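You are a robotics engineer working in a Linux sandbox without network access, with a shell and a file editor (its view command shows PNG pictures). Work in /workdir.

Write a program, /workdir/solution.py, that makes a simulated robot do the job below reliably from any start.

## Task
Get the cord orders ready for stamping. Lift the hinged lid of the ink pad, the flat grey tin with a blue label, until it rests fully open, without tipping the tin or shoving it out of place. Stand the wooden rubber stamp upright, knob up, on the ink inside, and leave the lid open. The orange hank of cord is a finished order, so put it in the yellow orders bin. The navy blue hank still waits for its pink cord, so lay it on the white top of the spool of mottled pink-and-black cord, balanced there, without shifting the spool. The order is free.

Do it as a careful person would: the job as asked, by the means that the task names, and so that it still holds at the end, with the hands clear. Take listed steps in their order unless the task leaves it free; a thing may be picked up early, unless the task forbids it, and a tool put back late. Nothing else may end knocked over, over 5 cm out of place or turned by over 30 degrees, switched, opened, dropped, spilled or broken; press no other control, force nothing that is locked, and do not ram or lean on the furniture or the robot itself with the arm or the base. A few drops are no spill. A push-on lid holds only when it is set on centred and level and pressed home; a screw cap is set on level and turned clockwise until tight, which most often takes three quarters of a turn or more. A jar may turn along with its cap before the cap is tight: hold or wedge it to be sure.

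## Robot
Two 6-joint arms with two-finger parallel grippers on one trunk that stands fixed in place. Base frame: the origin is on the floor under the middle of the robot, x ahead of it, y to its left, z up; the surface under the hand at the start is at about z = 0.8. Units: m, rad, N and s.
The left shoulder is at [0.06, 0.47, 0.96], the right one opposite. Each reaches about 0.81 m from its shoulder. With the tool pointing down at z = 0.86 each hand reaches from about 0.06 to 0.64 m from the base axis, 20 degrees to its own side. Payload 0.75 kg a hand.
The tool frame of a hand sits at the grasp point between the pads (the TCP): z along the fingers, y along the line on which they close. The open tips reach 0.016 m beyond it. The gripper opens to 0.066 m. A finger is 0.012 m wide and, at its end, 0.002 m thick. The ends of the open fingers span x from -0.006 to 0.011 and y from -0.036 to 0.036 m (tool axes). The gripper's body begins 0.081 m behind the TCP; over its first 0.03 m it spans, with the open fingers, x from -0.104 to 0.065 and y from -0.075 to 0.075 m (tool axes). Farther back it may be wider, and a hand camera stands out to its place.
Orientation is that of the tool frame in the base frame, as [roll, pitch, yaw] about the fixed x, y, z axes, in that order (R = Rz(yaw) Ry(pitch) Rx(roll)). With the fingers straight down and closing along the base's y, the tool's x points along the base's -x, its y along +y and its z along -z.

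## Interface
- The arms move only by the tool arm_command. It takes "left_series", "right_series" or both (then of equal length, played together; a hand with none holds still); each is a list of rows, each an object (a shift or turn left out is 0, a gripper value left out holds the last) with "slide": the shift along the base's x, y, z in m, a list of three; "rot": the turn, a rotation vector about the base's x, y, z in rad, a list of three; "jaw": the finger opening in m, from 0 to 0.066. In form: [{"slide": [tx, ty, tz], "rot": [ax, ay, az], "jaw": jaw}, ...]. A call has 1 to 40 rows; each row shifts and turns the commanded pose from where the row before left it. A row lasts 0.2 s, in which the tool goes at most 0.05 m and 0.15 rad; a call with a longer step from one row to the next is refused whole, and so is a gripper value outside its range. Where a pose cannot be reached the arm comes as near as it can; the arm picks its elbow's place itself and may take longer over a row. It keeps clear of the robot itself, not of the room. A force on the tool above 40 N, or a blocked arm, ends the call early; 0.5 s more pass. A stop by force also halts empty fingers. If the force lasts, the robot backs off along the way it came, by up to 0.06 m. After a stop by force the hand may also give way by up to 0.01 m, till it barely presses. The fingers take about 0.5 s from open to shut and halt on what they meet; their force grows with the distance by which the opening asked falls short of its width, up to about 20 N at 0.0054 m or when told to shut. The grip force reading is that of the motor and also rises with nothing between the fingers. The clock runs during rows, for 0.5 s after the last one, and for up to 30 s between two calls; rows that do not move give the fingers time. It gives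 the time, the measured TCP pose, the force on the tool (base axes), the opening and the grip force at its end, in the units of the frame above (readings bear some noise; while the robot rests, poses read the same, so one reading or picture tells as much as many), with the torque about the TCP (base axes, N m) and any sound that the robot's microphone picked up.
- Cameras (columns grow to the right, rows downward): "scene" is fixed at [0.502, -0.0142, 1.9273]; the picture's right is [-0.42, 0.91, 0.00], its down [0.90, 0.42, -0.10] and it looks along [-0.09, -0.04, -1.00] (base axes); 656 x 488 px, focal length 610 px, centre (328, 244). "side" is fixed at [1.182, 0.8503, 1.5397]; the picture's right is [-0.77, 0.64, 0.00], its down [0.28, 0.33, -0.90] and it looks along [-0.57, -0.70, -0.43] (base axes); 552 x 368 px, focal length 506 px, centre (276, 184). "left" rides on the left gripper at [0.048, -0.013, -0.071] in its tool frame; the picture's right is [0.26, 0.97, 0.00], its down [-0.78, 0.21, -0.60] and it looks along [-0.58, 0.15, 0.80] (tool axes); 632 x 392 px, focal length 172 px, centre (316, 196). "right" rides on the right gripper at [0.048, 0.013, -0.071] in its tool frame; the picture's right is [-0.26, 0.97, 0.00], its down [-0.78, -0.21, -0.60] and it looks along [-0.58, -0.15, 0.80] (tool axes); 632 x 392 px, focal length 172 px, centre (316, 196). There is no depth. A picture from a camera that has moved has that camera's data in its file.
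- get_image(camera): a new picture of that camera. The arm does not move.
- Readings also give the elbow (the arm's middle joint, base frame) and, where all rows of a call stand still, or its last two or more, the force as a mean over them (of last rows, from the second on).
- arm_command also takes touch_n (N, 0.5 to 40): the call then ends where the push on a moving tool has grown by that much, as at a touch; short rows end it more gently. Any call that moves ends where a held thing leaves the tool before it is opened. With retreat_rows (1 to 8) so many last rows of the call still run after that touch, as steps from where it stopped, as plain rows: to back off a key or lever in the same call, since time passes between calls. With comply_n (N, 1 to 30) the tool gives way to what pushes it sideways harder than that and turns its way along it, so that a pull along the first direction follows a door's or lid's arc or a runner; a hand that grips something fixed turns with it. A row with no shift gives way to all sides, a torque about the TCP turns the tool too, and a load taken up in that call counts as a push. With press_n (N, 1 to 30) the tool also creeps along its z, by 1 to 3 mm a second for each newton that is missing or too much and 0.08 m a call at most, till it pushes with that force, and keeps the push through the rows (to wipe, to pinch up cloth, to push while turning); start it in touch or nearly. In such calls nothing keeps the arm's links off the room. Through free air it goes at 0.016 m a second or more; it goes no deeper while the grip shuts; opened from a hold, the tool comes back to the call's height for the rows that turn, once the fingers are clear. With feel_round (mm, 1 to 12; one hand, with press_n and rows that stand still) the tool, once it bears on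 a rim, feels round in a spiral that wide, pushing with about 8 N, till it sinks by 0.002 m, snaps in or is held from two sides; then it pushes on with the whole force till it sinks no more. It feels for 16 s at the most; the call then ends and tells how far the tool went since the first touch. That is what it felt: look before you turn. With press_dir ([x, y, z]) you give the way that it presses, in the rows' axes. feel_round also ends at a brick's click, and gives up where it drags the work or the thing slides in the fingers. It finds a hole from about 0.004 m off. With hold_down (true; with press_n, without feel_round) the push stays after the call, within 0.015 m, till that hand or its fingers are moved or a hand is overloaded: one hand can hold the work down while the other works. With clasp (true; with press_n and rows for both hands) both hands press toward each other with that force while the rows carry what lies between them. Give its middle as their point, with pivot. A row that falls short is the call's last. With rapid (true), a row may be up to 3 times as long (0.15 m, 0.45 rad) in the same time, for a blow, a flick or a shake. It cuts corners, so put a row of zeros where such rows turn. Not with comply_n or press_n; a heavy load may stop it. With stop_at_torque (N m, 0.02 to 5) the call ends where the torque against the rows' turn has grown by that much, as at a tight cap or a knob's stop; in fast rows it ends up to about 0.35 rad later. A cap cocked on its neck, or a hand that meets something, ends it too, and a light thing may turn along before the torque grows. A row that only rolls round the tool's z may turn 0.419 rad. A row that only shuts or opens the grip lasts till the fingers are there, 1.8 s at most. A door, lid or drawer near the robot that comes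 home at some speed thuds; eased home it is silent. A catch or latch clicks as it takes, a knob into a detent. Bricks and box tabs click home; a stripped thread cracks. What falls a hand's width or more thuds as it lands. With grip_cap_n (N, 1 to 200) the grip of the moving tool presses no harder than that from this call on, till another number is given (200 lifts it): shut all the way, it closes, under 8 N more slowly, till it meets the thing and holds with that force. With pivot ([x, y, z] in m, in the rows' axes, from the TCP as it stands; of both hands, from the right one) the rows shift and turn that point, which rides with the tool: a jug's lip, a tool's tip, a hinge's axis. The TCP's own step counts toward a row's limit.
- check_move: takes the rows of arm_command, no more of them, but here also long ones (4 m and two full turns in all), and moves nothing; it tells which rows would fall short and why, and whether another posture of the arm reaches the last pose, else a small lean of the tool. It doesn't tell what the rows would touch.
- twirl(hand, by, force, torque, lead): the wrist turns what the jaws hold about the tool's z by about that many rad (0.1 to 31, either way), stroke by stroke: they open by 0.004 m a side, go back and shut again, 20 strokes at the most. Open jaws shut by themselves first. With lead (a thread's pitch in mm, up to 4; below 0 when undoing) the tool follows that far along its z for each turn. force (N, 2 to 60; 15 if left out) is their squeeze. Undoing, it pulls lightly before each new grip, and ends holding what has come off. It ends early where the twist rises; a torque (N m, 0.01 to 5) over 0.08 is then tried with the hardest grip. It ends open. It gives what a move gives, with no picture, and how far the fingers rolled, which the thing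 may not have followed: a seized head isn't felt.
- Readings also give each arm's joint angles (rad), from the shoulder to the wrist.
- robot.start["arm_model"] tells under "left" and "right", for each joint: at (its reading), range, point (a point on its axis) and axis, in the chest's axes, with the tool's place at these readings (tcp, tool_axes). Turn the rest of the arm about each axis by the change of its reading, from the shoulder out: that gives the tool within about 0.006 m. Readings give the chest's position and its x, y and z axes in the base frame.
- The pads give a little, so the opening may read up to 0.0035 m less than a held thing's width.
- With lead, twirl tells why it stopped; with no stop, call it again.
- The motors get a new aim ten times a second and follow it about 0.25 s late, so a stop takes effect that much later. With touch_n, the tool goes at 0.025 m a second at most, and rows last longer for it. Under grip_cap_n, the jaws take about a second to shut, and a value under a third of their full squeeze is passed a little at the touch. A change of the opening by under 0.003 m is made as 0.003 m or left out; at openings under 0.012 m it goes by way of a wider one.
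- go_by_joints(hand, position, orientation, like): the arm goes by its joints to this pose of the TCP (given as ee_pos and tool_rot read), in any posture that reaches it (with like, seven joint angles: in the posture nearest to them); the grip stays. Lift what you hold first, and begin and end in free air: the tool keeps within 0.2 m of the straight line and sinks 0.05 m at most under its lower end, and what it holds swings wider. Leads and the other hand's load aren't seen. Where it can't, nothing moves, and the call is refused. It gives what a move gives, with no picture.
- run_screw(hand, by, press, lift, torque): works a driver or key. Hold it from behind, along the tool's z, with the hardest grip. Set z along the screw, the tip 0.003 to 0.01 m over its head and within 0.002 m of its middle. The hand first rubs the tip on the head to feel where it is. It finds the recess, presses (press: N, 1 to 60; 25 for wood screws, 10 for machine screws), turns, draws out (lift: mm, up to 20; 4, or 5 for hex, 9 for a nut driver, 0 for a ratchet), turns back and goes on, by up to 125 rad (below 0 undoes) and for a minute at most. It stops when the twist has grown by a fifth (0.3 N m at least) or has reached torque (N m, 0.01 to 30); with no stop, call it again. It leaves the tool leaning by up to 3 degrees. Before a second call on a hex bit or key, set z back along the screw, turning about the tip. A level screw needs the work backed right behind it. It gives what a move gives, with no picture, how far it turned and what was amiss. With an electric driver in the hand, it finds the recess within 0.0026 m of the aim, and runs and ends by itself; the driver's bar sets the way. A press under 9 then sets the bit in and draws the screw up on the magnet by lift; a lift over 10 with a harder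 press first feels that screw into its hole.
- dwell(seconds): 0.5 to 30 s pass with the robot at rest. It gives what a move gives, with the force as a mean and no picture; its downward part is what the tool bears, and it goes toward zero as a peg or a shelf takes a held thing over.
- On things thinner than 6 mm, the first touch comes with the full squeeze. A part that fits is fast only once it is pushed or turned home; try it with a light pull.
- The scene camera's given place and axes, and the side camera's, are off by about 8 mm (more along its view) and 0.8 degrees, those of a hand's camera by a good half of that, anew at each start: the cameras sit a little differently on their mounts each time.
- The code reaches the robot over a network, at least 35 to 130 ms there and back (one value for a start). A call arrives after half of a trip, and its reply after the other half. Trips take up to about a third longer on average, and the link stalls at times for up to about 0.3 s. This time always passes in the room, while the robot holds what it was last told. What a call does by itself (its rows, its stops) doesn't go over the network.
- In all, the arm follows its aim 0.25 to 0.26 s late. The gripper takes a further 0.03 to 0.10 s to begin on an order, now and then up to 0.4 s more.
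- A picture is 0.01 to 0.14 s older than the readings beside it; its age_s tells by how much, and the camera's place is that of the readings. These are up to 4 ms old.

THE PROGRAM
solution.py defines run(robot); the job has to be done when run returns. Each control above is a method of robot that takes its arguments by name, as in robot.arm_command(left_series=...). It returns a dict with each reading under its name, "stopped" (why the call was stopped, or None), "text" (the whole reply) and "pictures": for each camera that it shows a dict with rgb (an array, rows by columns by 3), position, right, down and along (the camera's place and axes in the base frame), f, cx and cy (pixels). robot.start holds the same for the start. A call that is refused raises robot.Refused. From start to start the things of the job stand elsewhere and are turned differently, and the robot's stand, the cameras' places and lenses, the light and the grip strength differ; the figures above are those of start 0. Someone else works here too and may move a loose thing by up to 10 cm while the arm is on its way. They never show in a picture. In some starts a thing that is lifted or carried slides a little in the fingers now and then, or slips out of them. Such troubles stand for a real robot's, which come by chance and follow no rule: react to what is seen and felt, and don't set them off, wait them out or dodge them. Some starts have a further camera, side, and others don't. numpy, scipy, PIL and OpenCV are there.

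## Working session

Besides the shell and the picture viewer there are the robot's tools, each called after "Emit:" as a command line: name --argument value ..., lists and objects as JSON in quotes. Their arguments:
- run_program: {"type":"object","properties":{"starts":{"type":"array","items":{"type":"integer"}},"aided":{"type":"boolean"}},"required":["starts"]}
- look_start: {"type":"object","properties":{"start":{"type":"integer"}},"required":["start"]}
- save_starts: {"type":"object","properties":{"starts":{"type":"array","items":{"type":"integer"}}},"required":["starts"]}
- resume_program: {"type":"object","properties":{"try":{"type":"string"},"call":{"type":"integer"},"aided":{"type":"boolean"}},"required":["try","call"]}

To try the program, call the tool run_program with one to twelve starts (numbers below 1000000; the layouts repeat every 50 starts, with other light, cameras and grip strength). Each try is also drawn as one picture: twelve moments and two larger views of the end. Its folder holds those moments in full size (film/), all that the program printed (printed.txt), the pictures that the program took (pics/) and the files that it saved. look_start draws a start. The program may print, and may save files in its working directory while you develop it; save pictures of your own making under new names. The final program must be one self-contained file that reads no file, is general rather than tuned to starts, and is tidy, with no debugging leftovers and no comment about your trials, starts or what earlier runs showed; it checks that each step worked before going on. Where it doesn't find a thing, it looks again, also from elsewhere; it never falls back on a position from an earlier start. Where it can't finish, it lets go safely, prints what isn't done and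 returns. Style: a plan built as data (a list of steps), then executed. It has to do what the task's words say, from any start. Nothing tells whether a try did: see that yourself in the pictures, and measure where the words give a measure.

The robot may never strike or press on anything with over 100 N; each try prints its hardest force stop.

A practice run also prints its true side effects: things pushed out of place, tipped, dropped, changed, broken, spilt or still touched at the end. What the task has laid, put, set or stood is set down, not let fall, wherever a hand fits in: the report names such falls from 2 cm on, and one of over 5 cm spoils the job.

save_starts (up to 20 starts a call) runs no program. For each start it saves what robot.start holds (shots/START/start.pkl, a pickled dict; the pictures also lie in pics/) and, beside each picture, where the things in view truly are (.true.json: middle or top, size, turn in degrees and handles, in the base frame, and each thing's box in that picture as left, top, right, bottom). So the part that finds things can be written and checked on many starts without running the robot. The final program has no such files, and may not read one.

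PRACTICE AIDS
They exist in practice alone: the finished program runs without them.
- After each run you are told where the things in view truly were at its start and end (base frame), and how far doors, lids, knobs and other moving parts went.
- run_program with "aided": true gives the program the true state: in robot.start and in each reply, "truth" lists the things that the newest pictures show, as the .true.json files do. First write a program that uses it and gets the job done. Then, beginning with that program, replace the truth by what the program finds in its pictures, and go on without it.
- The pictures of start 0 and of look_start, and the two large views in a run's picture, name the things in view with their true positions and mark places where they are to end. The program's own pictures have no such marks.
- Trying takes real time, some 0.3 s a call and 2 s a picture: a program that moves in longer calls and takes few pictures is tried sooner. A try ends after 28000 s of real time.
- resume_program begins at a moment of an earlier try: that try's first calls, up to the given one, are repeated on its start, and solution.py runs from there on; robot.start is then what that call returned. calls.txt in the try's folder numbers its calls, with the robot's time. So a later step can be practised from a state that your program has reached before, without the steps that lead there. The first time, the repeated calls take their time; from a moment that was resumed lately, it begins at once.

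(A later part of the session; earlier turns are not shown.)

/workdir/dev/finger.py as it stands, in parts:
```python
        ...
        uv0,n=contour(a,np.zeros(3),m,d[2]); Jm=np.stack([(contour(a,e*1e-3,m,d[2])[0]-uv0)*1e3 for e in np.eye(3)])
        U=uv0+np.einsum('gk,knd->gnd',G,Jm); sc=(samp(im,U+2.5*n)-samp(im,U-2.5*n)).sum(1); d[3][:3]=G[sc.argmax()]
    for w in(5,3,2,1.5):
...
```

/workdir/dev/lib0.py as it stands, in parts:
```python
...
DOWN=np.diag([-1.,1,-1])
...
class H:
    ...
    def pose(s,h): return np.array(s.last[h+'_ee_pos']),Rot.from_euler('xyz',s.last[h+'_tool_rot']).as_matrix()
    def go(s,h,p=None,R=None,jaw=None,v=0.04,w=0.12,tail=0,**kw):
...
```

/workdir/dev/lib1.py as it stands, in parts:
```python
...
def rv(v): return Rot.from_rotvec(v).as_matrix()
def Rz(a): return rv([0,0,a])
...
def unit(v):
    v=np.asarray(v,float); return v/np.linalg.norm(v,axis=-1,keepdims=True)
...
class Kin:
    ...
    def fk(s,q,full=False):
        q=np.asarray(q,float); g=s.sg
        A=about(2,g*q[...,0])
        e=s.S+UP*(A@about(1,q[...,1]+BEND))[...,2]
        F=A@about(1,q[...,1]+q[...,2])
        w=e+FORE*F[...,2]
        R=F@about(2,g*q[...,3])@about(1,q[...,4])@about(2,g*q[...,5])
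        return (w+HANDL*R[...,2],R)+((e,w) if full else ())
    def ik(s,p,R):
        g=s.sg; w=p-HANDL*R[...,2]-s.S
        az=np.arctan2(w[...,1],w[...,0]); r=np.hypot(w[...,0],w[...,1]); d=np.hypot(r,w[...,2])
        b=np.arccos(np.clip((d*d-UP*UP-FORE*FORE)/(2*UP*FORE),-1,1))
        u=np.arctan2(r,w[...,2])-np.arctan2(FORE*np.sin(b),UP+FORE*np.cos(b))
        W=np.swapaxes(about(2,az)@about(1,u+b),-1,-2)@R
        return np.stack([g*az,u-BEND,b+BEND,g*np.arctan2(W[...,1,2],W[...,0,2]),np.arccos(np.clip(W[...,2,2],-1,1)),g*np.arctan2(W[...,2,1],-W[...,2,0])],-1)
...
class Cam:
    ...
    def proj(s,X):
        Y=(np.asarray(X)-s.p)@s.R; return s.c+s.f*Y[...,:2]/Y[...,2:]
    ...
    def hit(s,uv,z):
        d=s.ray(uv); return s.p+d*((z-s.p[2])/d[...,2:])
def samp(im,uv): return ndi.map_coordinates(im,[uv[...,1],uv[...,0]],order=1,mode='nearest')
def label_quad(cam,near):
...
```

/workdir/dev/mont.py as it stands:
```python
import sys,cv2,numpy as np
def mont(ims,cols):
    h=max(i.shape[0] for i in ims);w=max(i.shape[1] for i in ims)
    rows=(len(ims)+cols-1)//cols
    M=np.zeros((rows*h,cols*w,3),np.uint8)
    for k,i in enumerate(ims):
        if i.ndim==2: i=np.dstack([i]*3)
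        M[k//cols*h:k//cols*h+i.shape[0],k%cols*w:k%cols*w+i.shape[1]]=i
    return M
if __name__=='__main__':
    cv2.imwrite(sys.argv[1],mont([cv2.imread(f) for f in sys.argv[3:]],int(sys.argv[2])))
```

```bash
cd /workdir; cat > dev/vis1.py <<'E'
def mount(a):
    g=1 if a=='left' else -1
    M=np.array([[0.256*g,0.9667,0],[-0.7757,0.2055*g,-0.5968],[-0.5769,0.1527*g,0.8024]]).T
    U,_,V=np.linalg.svd(M); return np.array([0.048,-0.013*g,-0.071]),U@V
def at(cam,p,R):
    c=Cam.__new__(Cam); c.__dict__.update(cam.__dict__); c.p=p; c.R=R; return c
def seg(cam,P,Q,inside,n,lo=.08,hi=.92):
    P,Q=np.array(P,float),np.array(Q,float)
    u=cam.proj(P+np.linspace(lo,hi,n)[:,None]*(Q-P)); d=unit(u[-1]-u[0]); nn=np.array([d[1],-d[0]])
    return u,np.tile(nn*np.sign(nn@(u[0]-cam.proj(inside))),(n,1))
def edges(im,uv,n,w):
    o=np.arange(-w-1,w+1.01,.5); p=samp(im,uv[:,None]+o[None,:,None]*n[:,None]); g=p[:,2:]-p[:,:-2]; oo=o[1:-1]
    k=np.clip(g.argmax(1),1,len(oo)-2); i=np.arange(len(k)); a,b,c=g[i,k-1],g[i,k],g[i,k+1]
    return uv+n*(oo[k]+np.clip(.25*(a-c)/np.minimum(a-2*b+c,-1e-6),-.5,.5))[:,None],b
def fit(outline,ims,x,sig,reaches,free,x0=None,keep=None):
    x=np.array(x,float); x0=np.zeros_like(x) if x0 is None else x0
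    for w in reaches:
        O=outline(x); E=[edges(im,u,n,w) for im,(u,n) in zip(ims,O)]
        e=np.vstack([a for a,b in E]); N=np.vstack([n for u,n in O]); U=np.vstack([u for u,n in O])
        ok=samp(free,U)>.99
        if keep: ok&=keep(x)
        W=np.clip(np.concatenate([b for a,b in E])/8-.3,0,1)*ok
        f=lambda x:((np.vstack([u for u,n in outline(x)])-e)*N).sum(1)
        for it in range(3):
            r=f(x); J=np.stack([(f(x+d*1e-3*sig)-r)*1e3 for d in np.eye(len(x))],1)
            ww=W/(1+(r/(w/4))**2)/0.5**2
            H=J.T@(J*ww[:,None])+np.eye(len(x)); x=x-sig*np.linalg.solve(H,J.T@(ww*r)+(x-x0)/sig)
    r=f(x); return x,((np.abs(r)<1)&(W>.3)).sum()/max(ok.sum(),1),np.linalg.inv(H)*np.outer(sig,sig),r[W>.3]
def finger_outline(cam,jaw):
    S=[]
    for g in(-1,1):
        h=jaw/2; A=[.0078,g*h,.016];B=[-.0016,g*h,.016];C=[-.0141,g*(h+.0033),-.02];A2=[.0078,g*(h+.0026),.016];D=[.0134,g*(h+.013),-.01]; c=np.mean([A,C,D],0)
        S+=[seg(cam,A,B,c,8,.25,.75),seg(cam,B,C,c,14,.1,1),seg(cam,A2,D,c,14,.1,1)]
    return np.vstack([s[0] for s in S]),np.vstack([s[1] for s in S])
def calib_mount(pic,a,jaw=0.066):
    cam=Cam(pic); p,R=mount(a); im=ndi.gaussian_filter(cam.rgb.max(2),.7)
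    out=lambda x:[finger_outline(at(cam,p+x[:3],rv(x[3:])@R),jaw)]
    G=np.mgrid[-10.5:10.6:1.5,-9:9.1:1.5,-12:12.1:2].reshape(3,-1).T/1000
    uv0,n=out(np.zeros(6))[0]; Jm=np.stack([(out(e*1e-3)[0][0]-uv0)*1e3 for e in np.eye(6)[:3]])
    U=uv0+np.einsum('gk,knd->gnd',G,Jm); cl=np.minimum(im,120); sc=(samp(cl,U+2.5*n)-samp(cl,U-2.5*n)).sum(1)
    x,q,C,r=fit(out,[im],np.r_[G[sc.argmax()],0,0,0],np.array([.004]*3+[.003]*3),(4,3,2,1.5),np.ones(im.shape))
    return p+x[:3],rv(x[3:])@R,q
FH=np.array([[.009,0,.017],[-.003,0,.017],[.009,.004,.017],[-.024,.005,-.045],[.02,.005,-.045],[.019,.036,-.038],[.02,.044,-.05],[.02,.044,-.062],[-.024,.044,-.062],[-.026,0.003,-.09],[.018,0.003,-.07]])
def free_mask(cam,mp,mR,jaw):
    c=at(cam,mp,mR); m=np.ones(cam.rgb.shape[:2],np.uint8)
    for g in(-1,1): cv2.fillConvexPoly(m,cv2.convexHull(np.round(c.proj((FH+[0,jaw/2,0])*[1,g,1])).astype(np.int32)),0)
    return cv2.erode(m,np.ones((7,7)),borderValue=0).astype(np.float32)
G0=np.array([.03575,.0152,0.,.0195,.0185])
def tin_outline(c,g=G0):
    a,b,dz,h,ht=g; cen=[0,-.002,h]
    L=[[-a,-.002-b,h+dz],[a,-.002-b,h+dz],[a,-.002+b,h+dz],[-a,-.002+b,h+dz]]
    S=[seg(c,L[i],L[(i+1)%4],cen,(24,12)[i%2]) for i in range(4)]
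    T=[seg(c,P+[z],Q+[z],cc+[z],n) for P,Q,cc,z,n in (([-.055,-.038],[-.055,.034],[0,0],h,16),([.055,-.038],[.055,.034],[0,0],h,16),([-.055,-.038],[-.018,-.038],[0,0],h,8),([.018,-.038],[.055,-.038],[0,0],h,8),([-.055,.034],[-.042,.034],[0,0],h,3),([.042,.034],[.055,.034],[0,0],h,3),([-.015,-.048],[.015,-.048],[0,0],ht,8))]
    return [(np.vstack([s[0] for s in Z]),np.vstack([s[1] for s in Z])) for Z in (S,T)]
def tin_keep(p):
    return np.repeat([True,p[0]>-.057,p[0]<.057,p[1]>-.04,p[1]<.036,p[1]>-.055],[72,16,16,16,6,8])
E
cat dev/lib1.py dev/vis1.py > dev/lib2.py; cat > dev/tinfit.py <<'E'
import sys; sys.path.insert(0,'dev')
from lib2 import *
import json
from mont import mont
def tinframe(s):
    T=json.load(open(f'shots/{s}/pics/000_scene.true.json'))['things']; t=[x for x in T if x['name']=='ink pad'][0]
    return np.array(t['centre'][:2]+[0.8]),Rz(np.radians(t['yaw']))
def locate(l,st,o,Rt,M,freeg=False):
    a=l['cam']; d=l['read']; p=np.array(d[a+'_ee_pos']); R=Rot.from_euler('xyz',d[a+'_tool_rot']).as_matrix(); mp,mR,_=M[a]
    cam=at(Cam(l['pic']),p+R@mp,R@mR); fr=free_mask(cam,mp,mR,d[a+'_grip_width'])
    def cm(x):
        Q=rv(x[3:6])@R; return at(cam,(p+x[:3]+Q@mp-o)@Rt,Rt.T@Q@mR)
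    blue=ndi.gaussian_filter(cam.rgb[...,0]-cam.rgb[...,2],.6); lum=ndi.gaussian_filter(cam.rgb[...,1],.6)
    Q=label_quad(cam,o); cq=cam.hit(Q,.8195).mean(0); x=np.r_[(o+Rt@[0,-.002,.0195]-cq),0,0,0]
    sig=np.array([.02]*3+[.06]*3)
    x,q,C,r=fit(lambda x:tin_outline(cm(x))[:1],[blue],x,sig,(8,5,3),fr)
    if freeg:
        x,q,C,r=fit(lambda x:tin_outline(cm(x),G0+x[6:]),[blue,lum],np.r_[x,np.zeros(5)],np.r_[sig,.001,.001,1e-6,1e-6,1e-6],(3,2,1.5),fr,keep=lambda x:tin_keep(cm(x).p))
    else: x,q,C,r=fit(lambda x:tin_outline(cm(x)),[blue,lum],x,sig,(3,2,1.5),fr,keep=lambda x:tin_keep(cm(x).p))
    return x,q,C,r,cm(x),fr
if __name__=='__main__':
  out=[];GG=[];DD=[]
  for run,s in (('003_start0',0),('004_start1',1),('004_start4',4)):
    o,Rt=tinframe(s); st=pickle.load(open(f'shots/{s}/start.pkl','rb')); M={a:calib_mount(st['pictures'][a],a) for a in('left','right')}
    for l in pickle.load(open(f'runs/{run}/log.pkl','rb')):
        if l['cam'] not in M: continue
        GG.append((G0+locate(l,st,o,Rt,M,True)[0][6:])[:2])
        x,q,C,r,c,fr=locate(l,st,o,Rt,M); a=l['cam']
        DD.append((s,a,np.array(l['read'][a+'_ee_pos']),Rot.from_euler('xyz',l['read'][a+'_tool_rot']).as_matrix(),x,C,q,l['read'][a+'_contact_force']))
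        print(s,a[0],np.round(x[:3]*1e3,1),np.round(np.degrees(x[3:]),1),'q%.2f r%.2f'%(q,np.median(np.abs(r))),'sd',np.round(np.sqrt(np.diag(C))[[0,2,3]]*[1e3,1e3,57],1))
        if s==0:
            im=l['pic']['rgb'][...,::-1].copy(); im[fr<.5]=im[fr<.5]//2+np.array([0,0,80],np.uint8)
            for u,n in tin_outline(c):
                for w in u: cv2.circle(im,tuple(np.round(w).astype(int)),0,(0,255,0))
            out.append(im)
  print(np.median(GG,0),np.std(GG,0)); pickle.dump(DD,open('/tmp/DD.pkl','wb'))
  cv2.imwrite('/tmp/m.png',mont([out[i] for i in(2,3,4,6)],2))
E
python3 dev/tinfit.py | sed 's/  */ /g'
```

```text
0 l [ 1.2 -0.9 -1.6] [ 2.1 -3.1 -1.5] q0.98 r0.10 sd [1.2 0.4 0.8]
0 l [ 1.4 0.2 -1.9] [ 1.9 -2.8 -1.7] q0.91 r0.05 sd [0.5 0.2 0.5]
0 l [ 1.6 0.4 -1.5] [ 1.9 -2.4 -1.9] q0.90 r0.12 sd [0.2 0.1 0.4]
0 l [ 1.5 -0.1 -1.2] [ 2.4 -2.2 -1.9] q0.88 r0.12 sd [0.2 0.1 0.4]
0 l [ 1.8 0. -1.3] [ 2.6 -1.9 -2. ] q0.84 r0.13 sd [0.6 0.4 0.6]
0 l [ 3.5 -0.4 -0.2] [ 2.1 -1.2 -1.3] q1.00 r0.09 sd [0.7 0.3 0.4]
0 l [ 2.2 -2.5 11.5] [ 1.5 -1.8 -0. ] q1.00 r0.09 sd [0.6 0.3 0.2]
0 l [ 2. 0.2 -1.1] [ 2. -2.4 -1.7] q0.91 r0.09 sd [0.6 0.3 0.6]
0 l [ 0.9 1.3 -0.1] [ 1.2 -2.1 -1.6] q1.00 r0.14 sd [1.2 0.5 0.4]
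1 l [ 6.3 -3.2 3.2] [ 2.5 -1. -0.6] q0.98 r0.12 sd [1.1 0.4 0.6]
1 l [5.2 5.3 1. ] [ 0.7 -1.4 -0.3] q0.90 r0.24 sd [3. 0.5 1. ]
1 l [ 1.5 9.4 -5.7] [-1. -2.2 -1. ] q0.90 r0.13 sd [1.7 1.1 0.7]
1 l [ 3.1 7.8 -3.9] [-0.8 -1.9 -1.5] q0.95 r0.11 sd [1.4 0.9 0.6]
1 l [-1.3 6.5 0.7] [ 0.4 -3.5 0.2] q0.97 r0.26 sd [2.1 0.5 0.9]
1 l [ 1.4 8.6 -7.1] [-0.8 -1.8 -1.1] q0.90 r0.13 sd [1.4 1.2 0.6]
1 l [4.1 3.4 3.6] [ 0.1 -2.2 -0.8] q0.97 r0.11 sd [1.4 0.7 0.6]
1 l [ 1.5 -3.6 3.8] [ 1.3 -2.7 -1.3] q1.00 r0.11 sd [0.7 0.7 0.4]
1 l [ 4.8 7.7 -0.2] [-0.7 -1.6 -1. ] q0.97 r0.09 sd [1.7 0.7 0.7]
1 r [ 5.3 -3.5 -9.7] [ 1.4 0.6 -0.1] q0.97 r0.10 sd [1.3 1.9 0.6]
1 r [-1.1 -0.2 -1.8] [ 0.2 -1. -0.4] q1.00 r0.11 sd [1.1 0.7 0.4]
1 r [ 0.4 6.1 -2.7] [-2.9 -2.1 -1.4] q0.97 r0.15 sd [1.4 0.8 0.6]
1 r [ 2.3 8.1 -1. ] [-3.5 -1.1 -1.3] q0.97 r0.13 sd [2.4 0.3 0.8]
1 r [ 4.2 -3.8 -7.2] [ 0.5 1.1 -0.3] q0.97 r0.10 sd [1.5 1.8 0.6]
1 r [ 5.5 -3.2 -1.8] [ 1. 0.1 -0.3] q0.98 r0.09 sd [1.9 1. 0.7]
1 r [ 1.7 6.3 -0.2] [-2. -1.2 -1.4] q0.99 r0.08 sd [1.9 1.4 0.7]
1 r [ 1.9 -3.3 -5. ] [-0. -0.1 -0.8] q0.98 r0.14 sd [1.3 1. 0.6]
1 r [-1.1 -0.9 -1.2] [ 1.4 -1.9 0.1] q1.00 r0.10 sd [1.1 1.1 0.5]
4 l [-3.4 -3.3 4.5] [-1.3 1.2 0.4] q0.99 r0.10 sd [1.8 1.5 0.5]
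4 l [ -1.1 -11.3 1.9] [ 1.3 -0.4 2. ] q0.98 r0.09 sd [2. 1.8 0.7]
4 l [-1.3 -1.9 3.1] [-1.9 0.9 0.2] q0.97 r0.14 sd [1.6 1.4 0.6]
4 l [-5.5 -3.6 0.4] [-1.4 -0.7 1. ] q1.00 r0.13 sd [1.3 1.1 0.5]
4 l [ 4.6 -5.4 3.3] [0.2 1.7 1.6] q1.00 r0.18 sd [3.6 1.1 1. ]
4 l [-6.6 -4. 2.9] [-1.3 -0.9 1. ] q1.00 r0.10 sd [1.4 1.8 0.6]
4 l [ 6.8 2.5 -8. ] [-1.2 2.6 0.8] q0.97 r0.17 sd [2.7 2.5 0.8]
4 l [ 9.1 3.5 -2.1] [-2.2 2.3 0.3] q0.95 r0.10 sd [2.4 2.6 1. ]
4 l [ 2.6 0.1 -5.6] [-1.4 0.7 1. ] q0.96 r0.10 sd [1.6 2.1 0.6]
4 r [-0.8 -1.1 -0.1] [ 1.5 0.7 -3.5] q0.99 r0.20 sd [1.4 1.7 0.4]
4 r [ 1.1 0.1 -2.5] [ 4.1 0.8 -2.7] q0.89 r0.20 sd [1.9 1.7 0.4]
4 r [-2. 2. 1.2] [ 1.4 -0.5 -3.8] q1.00 r0.23 sd [2.2 2.1 1. ]
4 r [ 7. 5.5 -1.2] [-0.4 2.9 -3.9] q0.99 r0.16 sd [3. 1.9 1.1]
4 r [5.6 0.2 0.5] [ 2.2 2.1 -3.8] q0.99 r0.16 sd [2.8 1.1 0.5]
4 r [ 0. -0.5 -2.2] [ 1.9 0.2 -3.9] q0.99 r0.27 sd [1.8 1.3 0.5]
4 r [ 0.6 -0.9 -0.9] [ 3.3 -0.1 -3.8] q0.98 r0.26 sd [2.8 1.3 0.6]
4 r [-8.8 4.5 4.2] [ 4.2 -1. -2. ] q1.00 r0.15 sd [1. 2.3 0.4]
4 r [-4.4 9.1 5.5] [ 3.4 -0.5 -2.7] q1.00 r0.14 sd [1. 0.9 0.5]
[0.0357 0.0156] [0.0006 0.0003]
```

View /tmp/m.png

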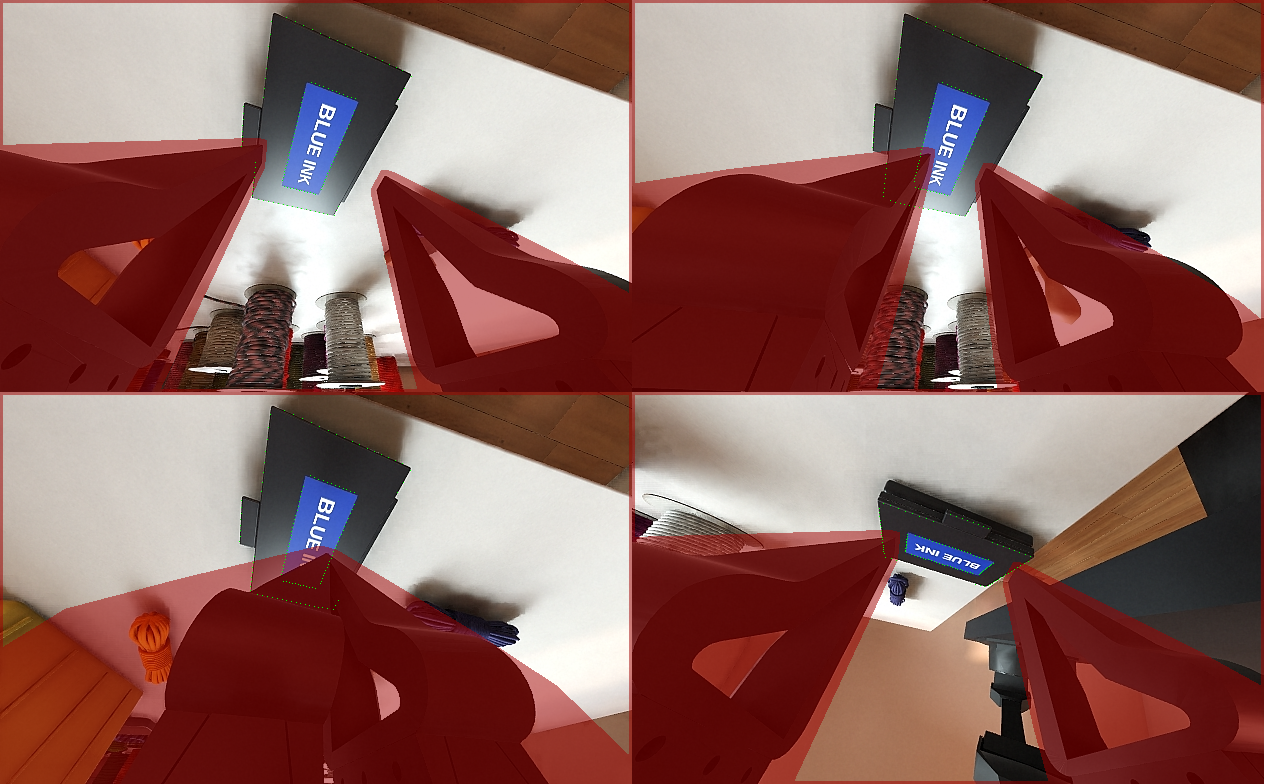

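```bash
cd /workdir; sed -i 's/G0=np.array(\[.03575,.0152/G0=np.array([.0357,.0154/' dev/vis1.py; cat dev/lib1.py dev/vis1.py > dev/lib2.py; python3 dev/tinfit.py >/dev/null; cat > /tmp/t.py <<'E'
import sys; sys.path.insert(0,'dev')
from lib2 import *
DD=pickle.load(open('/tmp/DD.pkl','rb')); st=pickle.load(open('shots/0/start.pkl','rb'))
def jac(k,q):
    p,R=k.fk(q); Jm=np.zeros((6,6))
    for i in range(6):
        e=np.zeros(6);e[i]=1e-5; p2,R2=k.fk(q+e); Jm[:3,i]=(p2-p)/1e-5; Jm[3:,i]=Rot.from_matrix(R2@R.T).as_rotvec()/1e-5
    return Jm
for key in sorted({d[:2] for d in DD}):
    k=Kin(st,key[1]); D=[d for d in DD if d[:2]==key]
    A=[];b=[];Js=[];Q=[]
    for s,a,p,R,x,C,qq,F in D:
        q=k.ik(p,R); J=jac(k,q); W=np.linalg.cholesky(np.linalg.inv(C+np.diag([.001]*3+[.005]*3)**2)).T
        A.append(W@J); b.append(W@x); Js.append(J); Q.append(q)
    dl=np.linalg.lstsq(np.vstack(A+[np.eye(6)/.04]),np.concatenate(b+[np.zeros(6)]),rcond=None)[0]
    print(key,np.round(np.degrees(dl),2))
    for d,J,q in zip(D,Js,Q):
        r=d[4]-J@dl; C=d[5]+np.diag([.0005]*3+[.002]*3)**2
        dq=np.linalg.solve(J.T@np.linalg.inv(C)@J+np.eye(6)/.02**2,J.T@np.linalg.inv(C)@r)
        print('  ',np.round(r[:3]*1e3,1),np.round(np.degrees(r[3:]),1),'dq',np.round(np.degrees(dq),1),'q',np.round(q,1),'tilt',np.round(q[1]+q[2]+q[4]-np.pi,1))
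E
python3 /tmp/t.py | sed 's/  */ /g'
```

```text
(0, 'left') [ 1.12 0.46 -0.83 -3.24 0.83 0.46]
 [-0.3 -2.9 -1.6] [ 0.5 -0.5 -0.2] dq [ 0.3 0.3 -0.2 -0.4 -0.2 0.2] q [ 0.9 0.4 1.4 -0. 1.4 0.9] tilt 0.0
 [-0.2 -0.7 -2. ] [ 0.2 -0.4 0.1] dq [ 0.2 0.2 0.1 -0.3 -0.3 0.4] q [ 0.9 0.5 1.5 -0. 1.2 0.9] tilt -0.0
 [ 0.1 0.2 -1.5] [ 0.3 -0.2 0.1] dq [ 0.1 0.2 0. -0.3 -0.1 0.3] q [ 0.9 0.5 1.5 -0. 1.1 0.9] tilt 0.0
 [ 0. 0.1 -1.2] [ 0.4 -0. 0.2] dq [ 0.1 0.2 -0.1 -0.2 0.1 0.4] q [ 0.9 0.5 1.5 -0. 1.1 0.9] tilt 0.0
 [-0.9 -0.9 -0.7] [ 1.8 -1.3 0.1] dq [ 0.4 0.4 -0.5 -1. 0.6 0.9] q [ 0.9 0.5 1.5 -0. 1.1 0.9] tilt 0.0
 [ 1. -1.4 -0.7] [1. 0.3 0.4] dq [ 0.2 0.6 -1. -0.4 0.9 0.5] q [ 1. 0.5 1.4 -0. 1.2 2.5] tilt 0.0
 [ 2.8 -2.6 8.1] [-0. 1. 0.2] dq [ 0. -0.3 -1.4 -0.1 0.8 -1.3] q [ 1.1 1.2 0.3 -0.3 2.1 2.6] tilt 0.5
 [-0. -1.5 -0.8] [ 0.3 -0.2 0. ] dq [ 0.2 0.2 -0.2 -0.2 -0. 0.3] q [0.9 0.5 1.4 0. 1.3 0.9] tilt 0.1
 [-0.1 1.8 -0.4] [-1.5 0.7 -0.2] dq [-0.5 -0.4 0.7 1.1 -0.6 -1. ] q [ 0.9 0.5 1.4 -0. 1.4 -0.6] tilt 0.1
(1, 'left') [ 0.71 -0.15 0.22 -2.86 0.04 0.3 ]
 [ 1.5 -4. -0.1] [1.6 0.5 0.5] dq [ 0. 0.7 -1.2 0. 1. -0.1] q [ 1.2 0.5 1.3 -0.3 1.2 2.1] tilt -0.1
 [2.1 0.7 1. ] [-0.4 0.7 -0.1] dq [-0.2 -0.1 -0.1 0.3 0.1 -0.2] q [1. 0.7 0.9 0. 1.6 0.8] tilt 0.0
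 [-0.8 3.5 -2.4] [-1.8 -0.4 -0. ] dq [-0.2 -0.4 0.9 0.3 -0.8 -0.4] q [0.9 0.5 1.3 0.2 1.3 0.9] tilt -0.1
 [-1.5 2. -2.8] [-0.9 -0.9 -0.2] dq [ 0. -0.2 0.7 -0. -0.8 -0.1] q [1. 0.4 1.4 0.1 1.2 0.8] tilt -0.1
 [-2.5 2.9 1.2] [-0.9 -1. 0.2] dq [ 0.2 -0.3 0.2 -0.3 -0.1 0.2] q [ 1. 0.8 0.6 0.1 1.8 -0.7] tilt 0.1
 [-0.5 2.5 -2.7] [-1.4 -0.2 0.1] dq [-0.1 -0.3 0.9 0.3 -0.9 -0.3] q [0.9 0.4 1.4 0.2 1.2 0.8] tilt -0.2
 [-0.8 0.5 -0. ] [-0.1 -0.3 0.1] dq [ 0.1 -0.1 0.1 -0.1 -0. 0.3] q [ 1.2 0.5 1.2 -0.3 1.4 0.7] tilt -0.0
 [-1. -3.1 -0.9] [ 1.2 -0.7 0.5] dq [ 0.5 0.8 -0.8 -0.8 1.1 0.6] q [ 1.3 0.3 1.7 -0.7 1. 2.2] tilt -0.2
 [ 0.4 2.7 -0.5] [-1. 0.2 -0.1] dq [-0.3 -0.2 0.4 0.5 -0.3 -0.3] q [ 1.1 0.5 1.2 -0.1 1.4 0.5] tilt -0.0
(1, 'right') [ 0.38 -0.18 0.69 -1.38 -0.75 1.49]
 [ 2.8 -1.7 -4.1] [1.7 0.5 0.5] dq [-0.6 0.2 0.2 1.1 -0.3 -1.1] q [ 0.9 0.4 1.4 0.3 1.1 -0. ] tilt -0.2
 [-1.6 -0.4 -1.5] [-0. -0.9 -0.5] dq [ 0.2 -0. 0.4 -0.9 -0.2 1. ] q [ 1.2 0.2 1.8 -0.4 0.7 1.8] tilt -0.4
 [-2.5 3.4 -1.5] [-1.5 -1.3 -0.3] dq [ 0.7 0.4 -0.5 -1.2 0.4 0.8] q [ 1.2 0.6 1. -0.1 1.5 1.7] tilt -0.0
 [-0.9 5.6 0.9] [-2. -0.5 -0.2] dq [ 0.5 0.2 -0.5 -0.8 0.3 0.5] q [1. 0.7 0.8 0. 1.6 1.3] tilt -0.0
 [ 2.1 -0.7 -1.5] [0.5 0.7 0.1] dq [-0.3 0.2 -0.2 0.5 0.2 -0.4] q [0.9 0.3 1.7 0.4 0.8 1.5] tilt -0.3
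 [ 1.1 -2.7 -0.9] [1. 0.2 0.4] dq [-0.2 -0.2 0.3 0.3 -0.3 -0.3] q [ 1.2 0.5 1.1 -0.2 1.4 0. ] tilt -0.1
 [-2.9 3.9 -0.9] [-1.3 -1. -0.4] dq [ 0.6 0.3 -0.4 -0.8 0.4 0.5] q [ 1.2 0.7 0.8 -0.3 1.6 1.3] tilt 0.0
 [ 1. -1.3 -1.3] [0.8 0.2 0.1] dq [-0.3 -0. 0.2 0.5 -0.2 -0.5] q [0.9 0.5 1.4 0.3 1.2 1.5] tilt -0.2
 [-2.9 -2.2 -2.7] [ 0.7 -1.1 0.2] dq [ 0.5 -0.1 0.7 -0.7 -0.3 1. ] q [ 1.5 0.5 1.2 -0.6 1.4 0. ] tilt 0.1
(4, 'left') [ 0.5 -0.66 0.94 -0.38 -1.3 2.05]
 [-0.1 -1.4 2.2] [0.4 0.4 0.3] dq [ 0.1 0. -0.3 0.3 0.4 -0.2] q [ 1.2 0.1 1.9 -0.7 0.8 1.1] tilt -0.4
 [-2. -5.2 -1.6] [ 1.3 -0.6 0.5] dq [ 0.6 0.5 -0.5 -0.7 0.3 0.8] q [ 1. 0.5 1.1 -0.2 1.5 2.3] tilt -0.0
 [1.1 0.1 0.5] [-0.1 0.2 0.1] dq [-0.1 0. -0.1 0.1 -0. -0.1] q [ 1.2 0.3 1.7 -0.6 0.9 -0.3] tilt -0.3
 [-3.4 -0.9 -1.9] [-0. -0.8 0.2] dq [ 0.4 -0. 0.3 -0.5 -0.2 0.8] q [ 1.1 0.3 1.6 -0.4 1. 1.6] tilt -0.2
 [ 6.5 -0.9 1.5] [ 0.1 2.2 -0.2] dq [-0.2 0.2 -0.4 0.4 0.2 -0.3] q [0.9 0.5 1.2 0.1 1.3 2.1] tilt -0.2
 [-5. 0.4 0.6] [-0.3 -0.6 -0.1] dq [ 0.5 -0.4 0.4 -0.2 0. 0.5] q [ 1.2 0.5 1.1 -0.4 1.3 1.5] tilt -0.1
 [ 6.1 6. -9.2] [-2.3 1.6 -0.9] dq [-0.9 0.8 -0.1 1.2 0.5 -1.5] q [0.6 0.6 1.1 0.6 1.5 0.7] tilt 0.0
 [ 7.4 5. -2.3] [-1.3 1.9 -1. ] dq [-0.8 0.2 -0.1 0.9 0.2 -1.2] q [ 0.9 0.5 1.1 0.1 1.4 -0.2] tilt -0.1
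 [ 2.8 2. -3.6] [-1. 0.2 -0.6] dq [-0.6 0.3 -0.1 0.7 0.2 -1.1] q [ 0.7 0.4 1.5 0.5 1. -1.3] tilt -0.2
(4, 'right') [ 0.62 -1.19 1.5 -0.29 -2.17 4.4 ]
 [ 1.9 -1.1 -0.2] [0.7 0.1 0.5] dq [-0.3 -0. -0.1 0.5 0.2 -0.9] q [0.6 0.1 1.9 0.6 0.8 1.9] tilt -0.3
 [ 3.1 -1.5 -3.4] [1.4 0.5 0.5] dq [-0.4 0. 0.6 1. -1.1 -1. ] q [ 0.9 0.2 1.7 0.1 0.8 -0.3] tilt -0.5
 [ 2.3 -0.5 -0.6] [0. 0.5 0.3] dq [-0.1 0.2 -0.2 0.1 0.2 -0.4] q [0.8 0.5 1.3 0.2 1.3 2.3] tilt -0.2
 [ 6.3 1.1 -2. ] [-0.8 2.3 0.2] dq [-0.3 0.4 -0.3 0.3 0.2 -0.3] q [0.8 0.6 1.1 0.2 1.5 2.4] tilt -0.0
 [ 4.3 -3. -1.7] [0.8 1.7 0.1] dq [-0.6 0.1 0.2 0.9 -0. -0.8] q [0.8 0.6 1. 0.1 1.5 0.8] tilt -0.0
 [ 2.2 -4. -4. ] [1.4 0.6 0.2] dq [-0.7 -0. 0.7 0.9 -0.5 -1.1] q [0.7 0.6 1.1 0.3 1.4 0.8] tilt -0.1
 [ 3.2 -5.1 -3. ] [1.7 1.1 0. ] dq [-0.7 -0.3 0.7 1. -0.5 -0.7] q [ 0.9 0.6 1. 0. 1.5 -0.7] tilt -0.1
 [-4.8 1.4 1.7] [-0.2 -0.6 -0.7] dq [ 0.6 -0.1 -0.1 -0.3 0.8 0.9] q [ 1.3 0.5 1.3 -0.7 1.3 0. ] tilt -0.0
 [-2.2 4.8 1.2] [-0.7 0.2 -1.1] dq [ 0.3 0.5 -0.9 0.2 0.9 0.4] q [ 1.3 0.6 1.1 -0.7 1.5 2.6] tilt 0.1
```

```bash
cd /workdir; cat dev/lib0.py - > solution.py <<'E'
def run(robot):
    h=H(robot)
    K={a:Kin(robot.start,a) for a in('left','right')}
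    h.rep=lambda a: None
    def err(a): return np.round((K[a].ik(*h.pose(a))-K[a].ik(*h.cmd[a]))*1e3)
    def gq(a,q,step=0.05):
        q0=K[a].ik(*h.cmd[a]); n=int(np.ceil(np.abs(q-q0).max()/step))
        rows=[];p0,R0=h.cmd[a]
        for i in range(1,n+1):
            p,R=K[a].fk(q0+(q-q0)*i/n); rows.append(dict(slide=(p-p0).tolist(),rot=Rot.from_matrix(R@R0.T).as_rotvec().tolist())); p0,R0=p,R
        for i in range(0,n,40): h.last=robot.arm_command(**{a+'_series':rows[i:i+40]})
        h.cmd[a]=(p0,R0)
    h.go('right',[0.25,-0.42,1.1])
    for a,g in(('left',1),('right',-1)):
        for p,R in (([0.35,0.3*g,1.0],DOWN),([0.42,0.05*g,0.97],DOWN),([0.5,0.0,1.02],rv([-.5*g,-.5,0])@DOWN)):
            q=K[a].ik(np.array(p),R); gq(a,q,0.04)
            s=np.array([1,1,-1,1,1,1]); E=[]
            for d in (-0.07,0.0,0.02,0.07,0.0,-0.02):
                gq(a,q+d*s,0.02); E.append(err(a))
            print(a,np.round(q,1),'half',(E[4]-E[1])*s/2,(E[5]-E[2])*s/2,'mid',(E[4]+E[1])/2)
        gq(a,K[a].ik(np.array([0.25,0.42*g,1.1]),DOWN),0.04)
    a='left'
    h.go(a,[0.33,0.52,0.90],DOWN); h.go(a,[0.33,0.52,0.85],v=.01)
    print(err(a),h.last['left_contact_force'],h.pose(a)[0])
    h.go(a,[0.33,0.52,0.79],v=.004,touch_n=3)
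    print(h.last['text'].split('left_tool')[0],h.last['stopped'],h.last['left_contact_force'])
    h.cmd[a]=h.pose(a)
    for d in (0,0.002,0.002,0.03,0.03,-0.03):
        h.go(a,h.cmd[a][0]+[0,0,d],v=.01); print(d,err(a),h.last['left_contact_force'],h.pose(a)[0])
    for i in range(16):
        h.go(a,h.cmd[a][0]+[0,0,-.004],v=.01); print(h.cmd[a][0][2].round(4),h.last['left_contact_force'],h.pose(a)[0],h.last['stopped'])
    h.go(a,h.cmd[a][0]+[0,0,.1])
E
```

```text
(no output)
```

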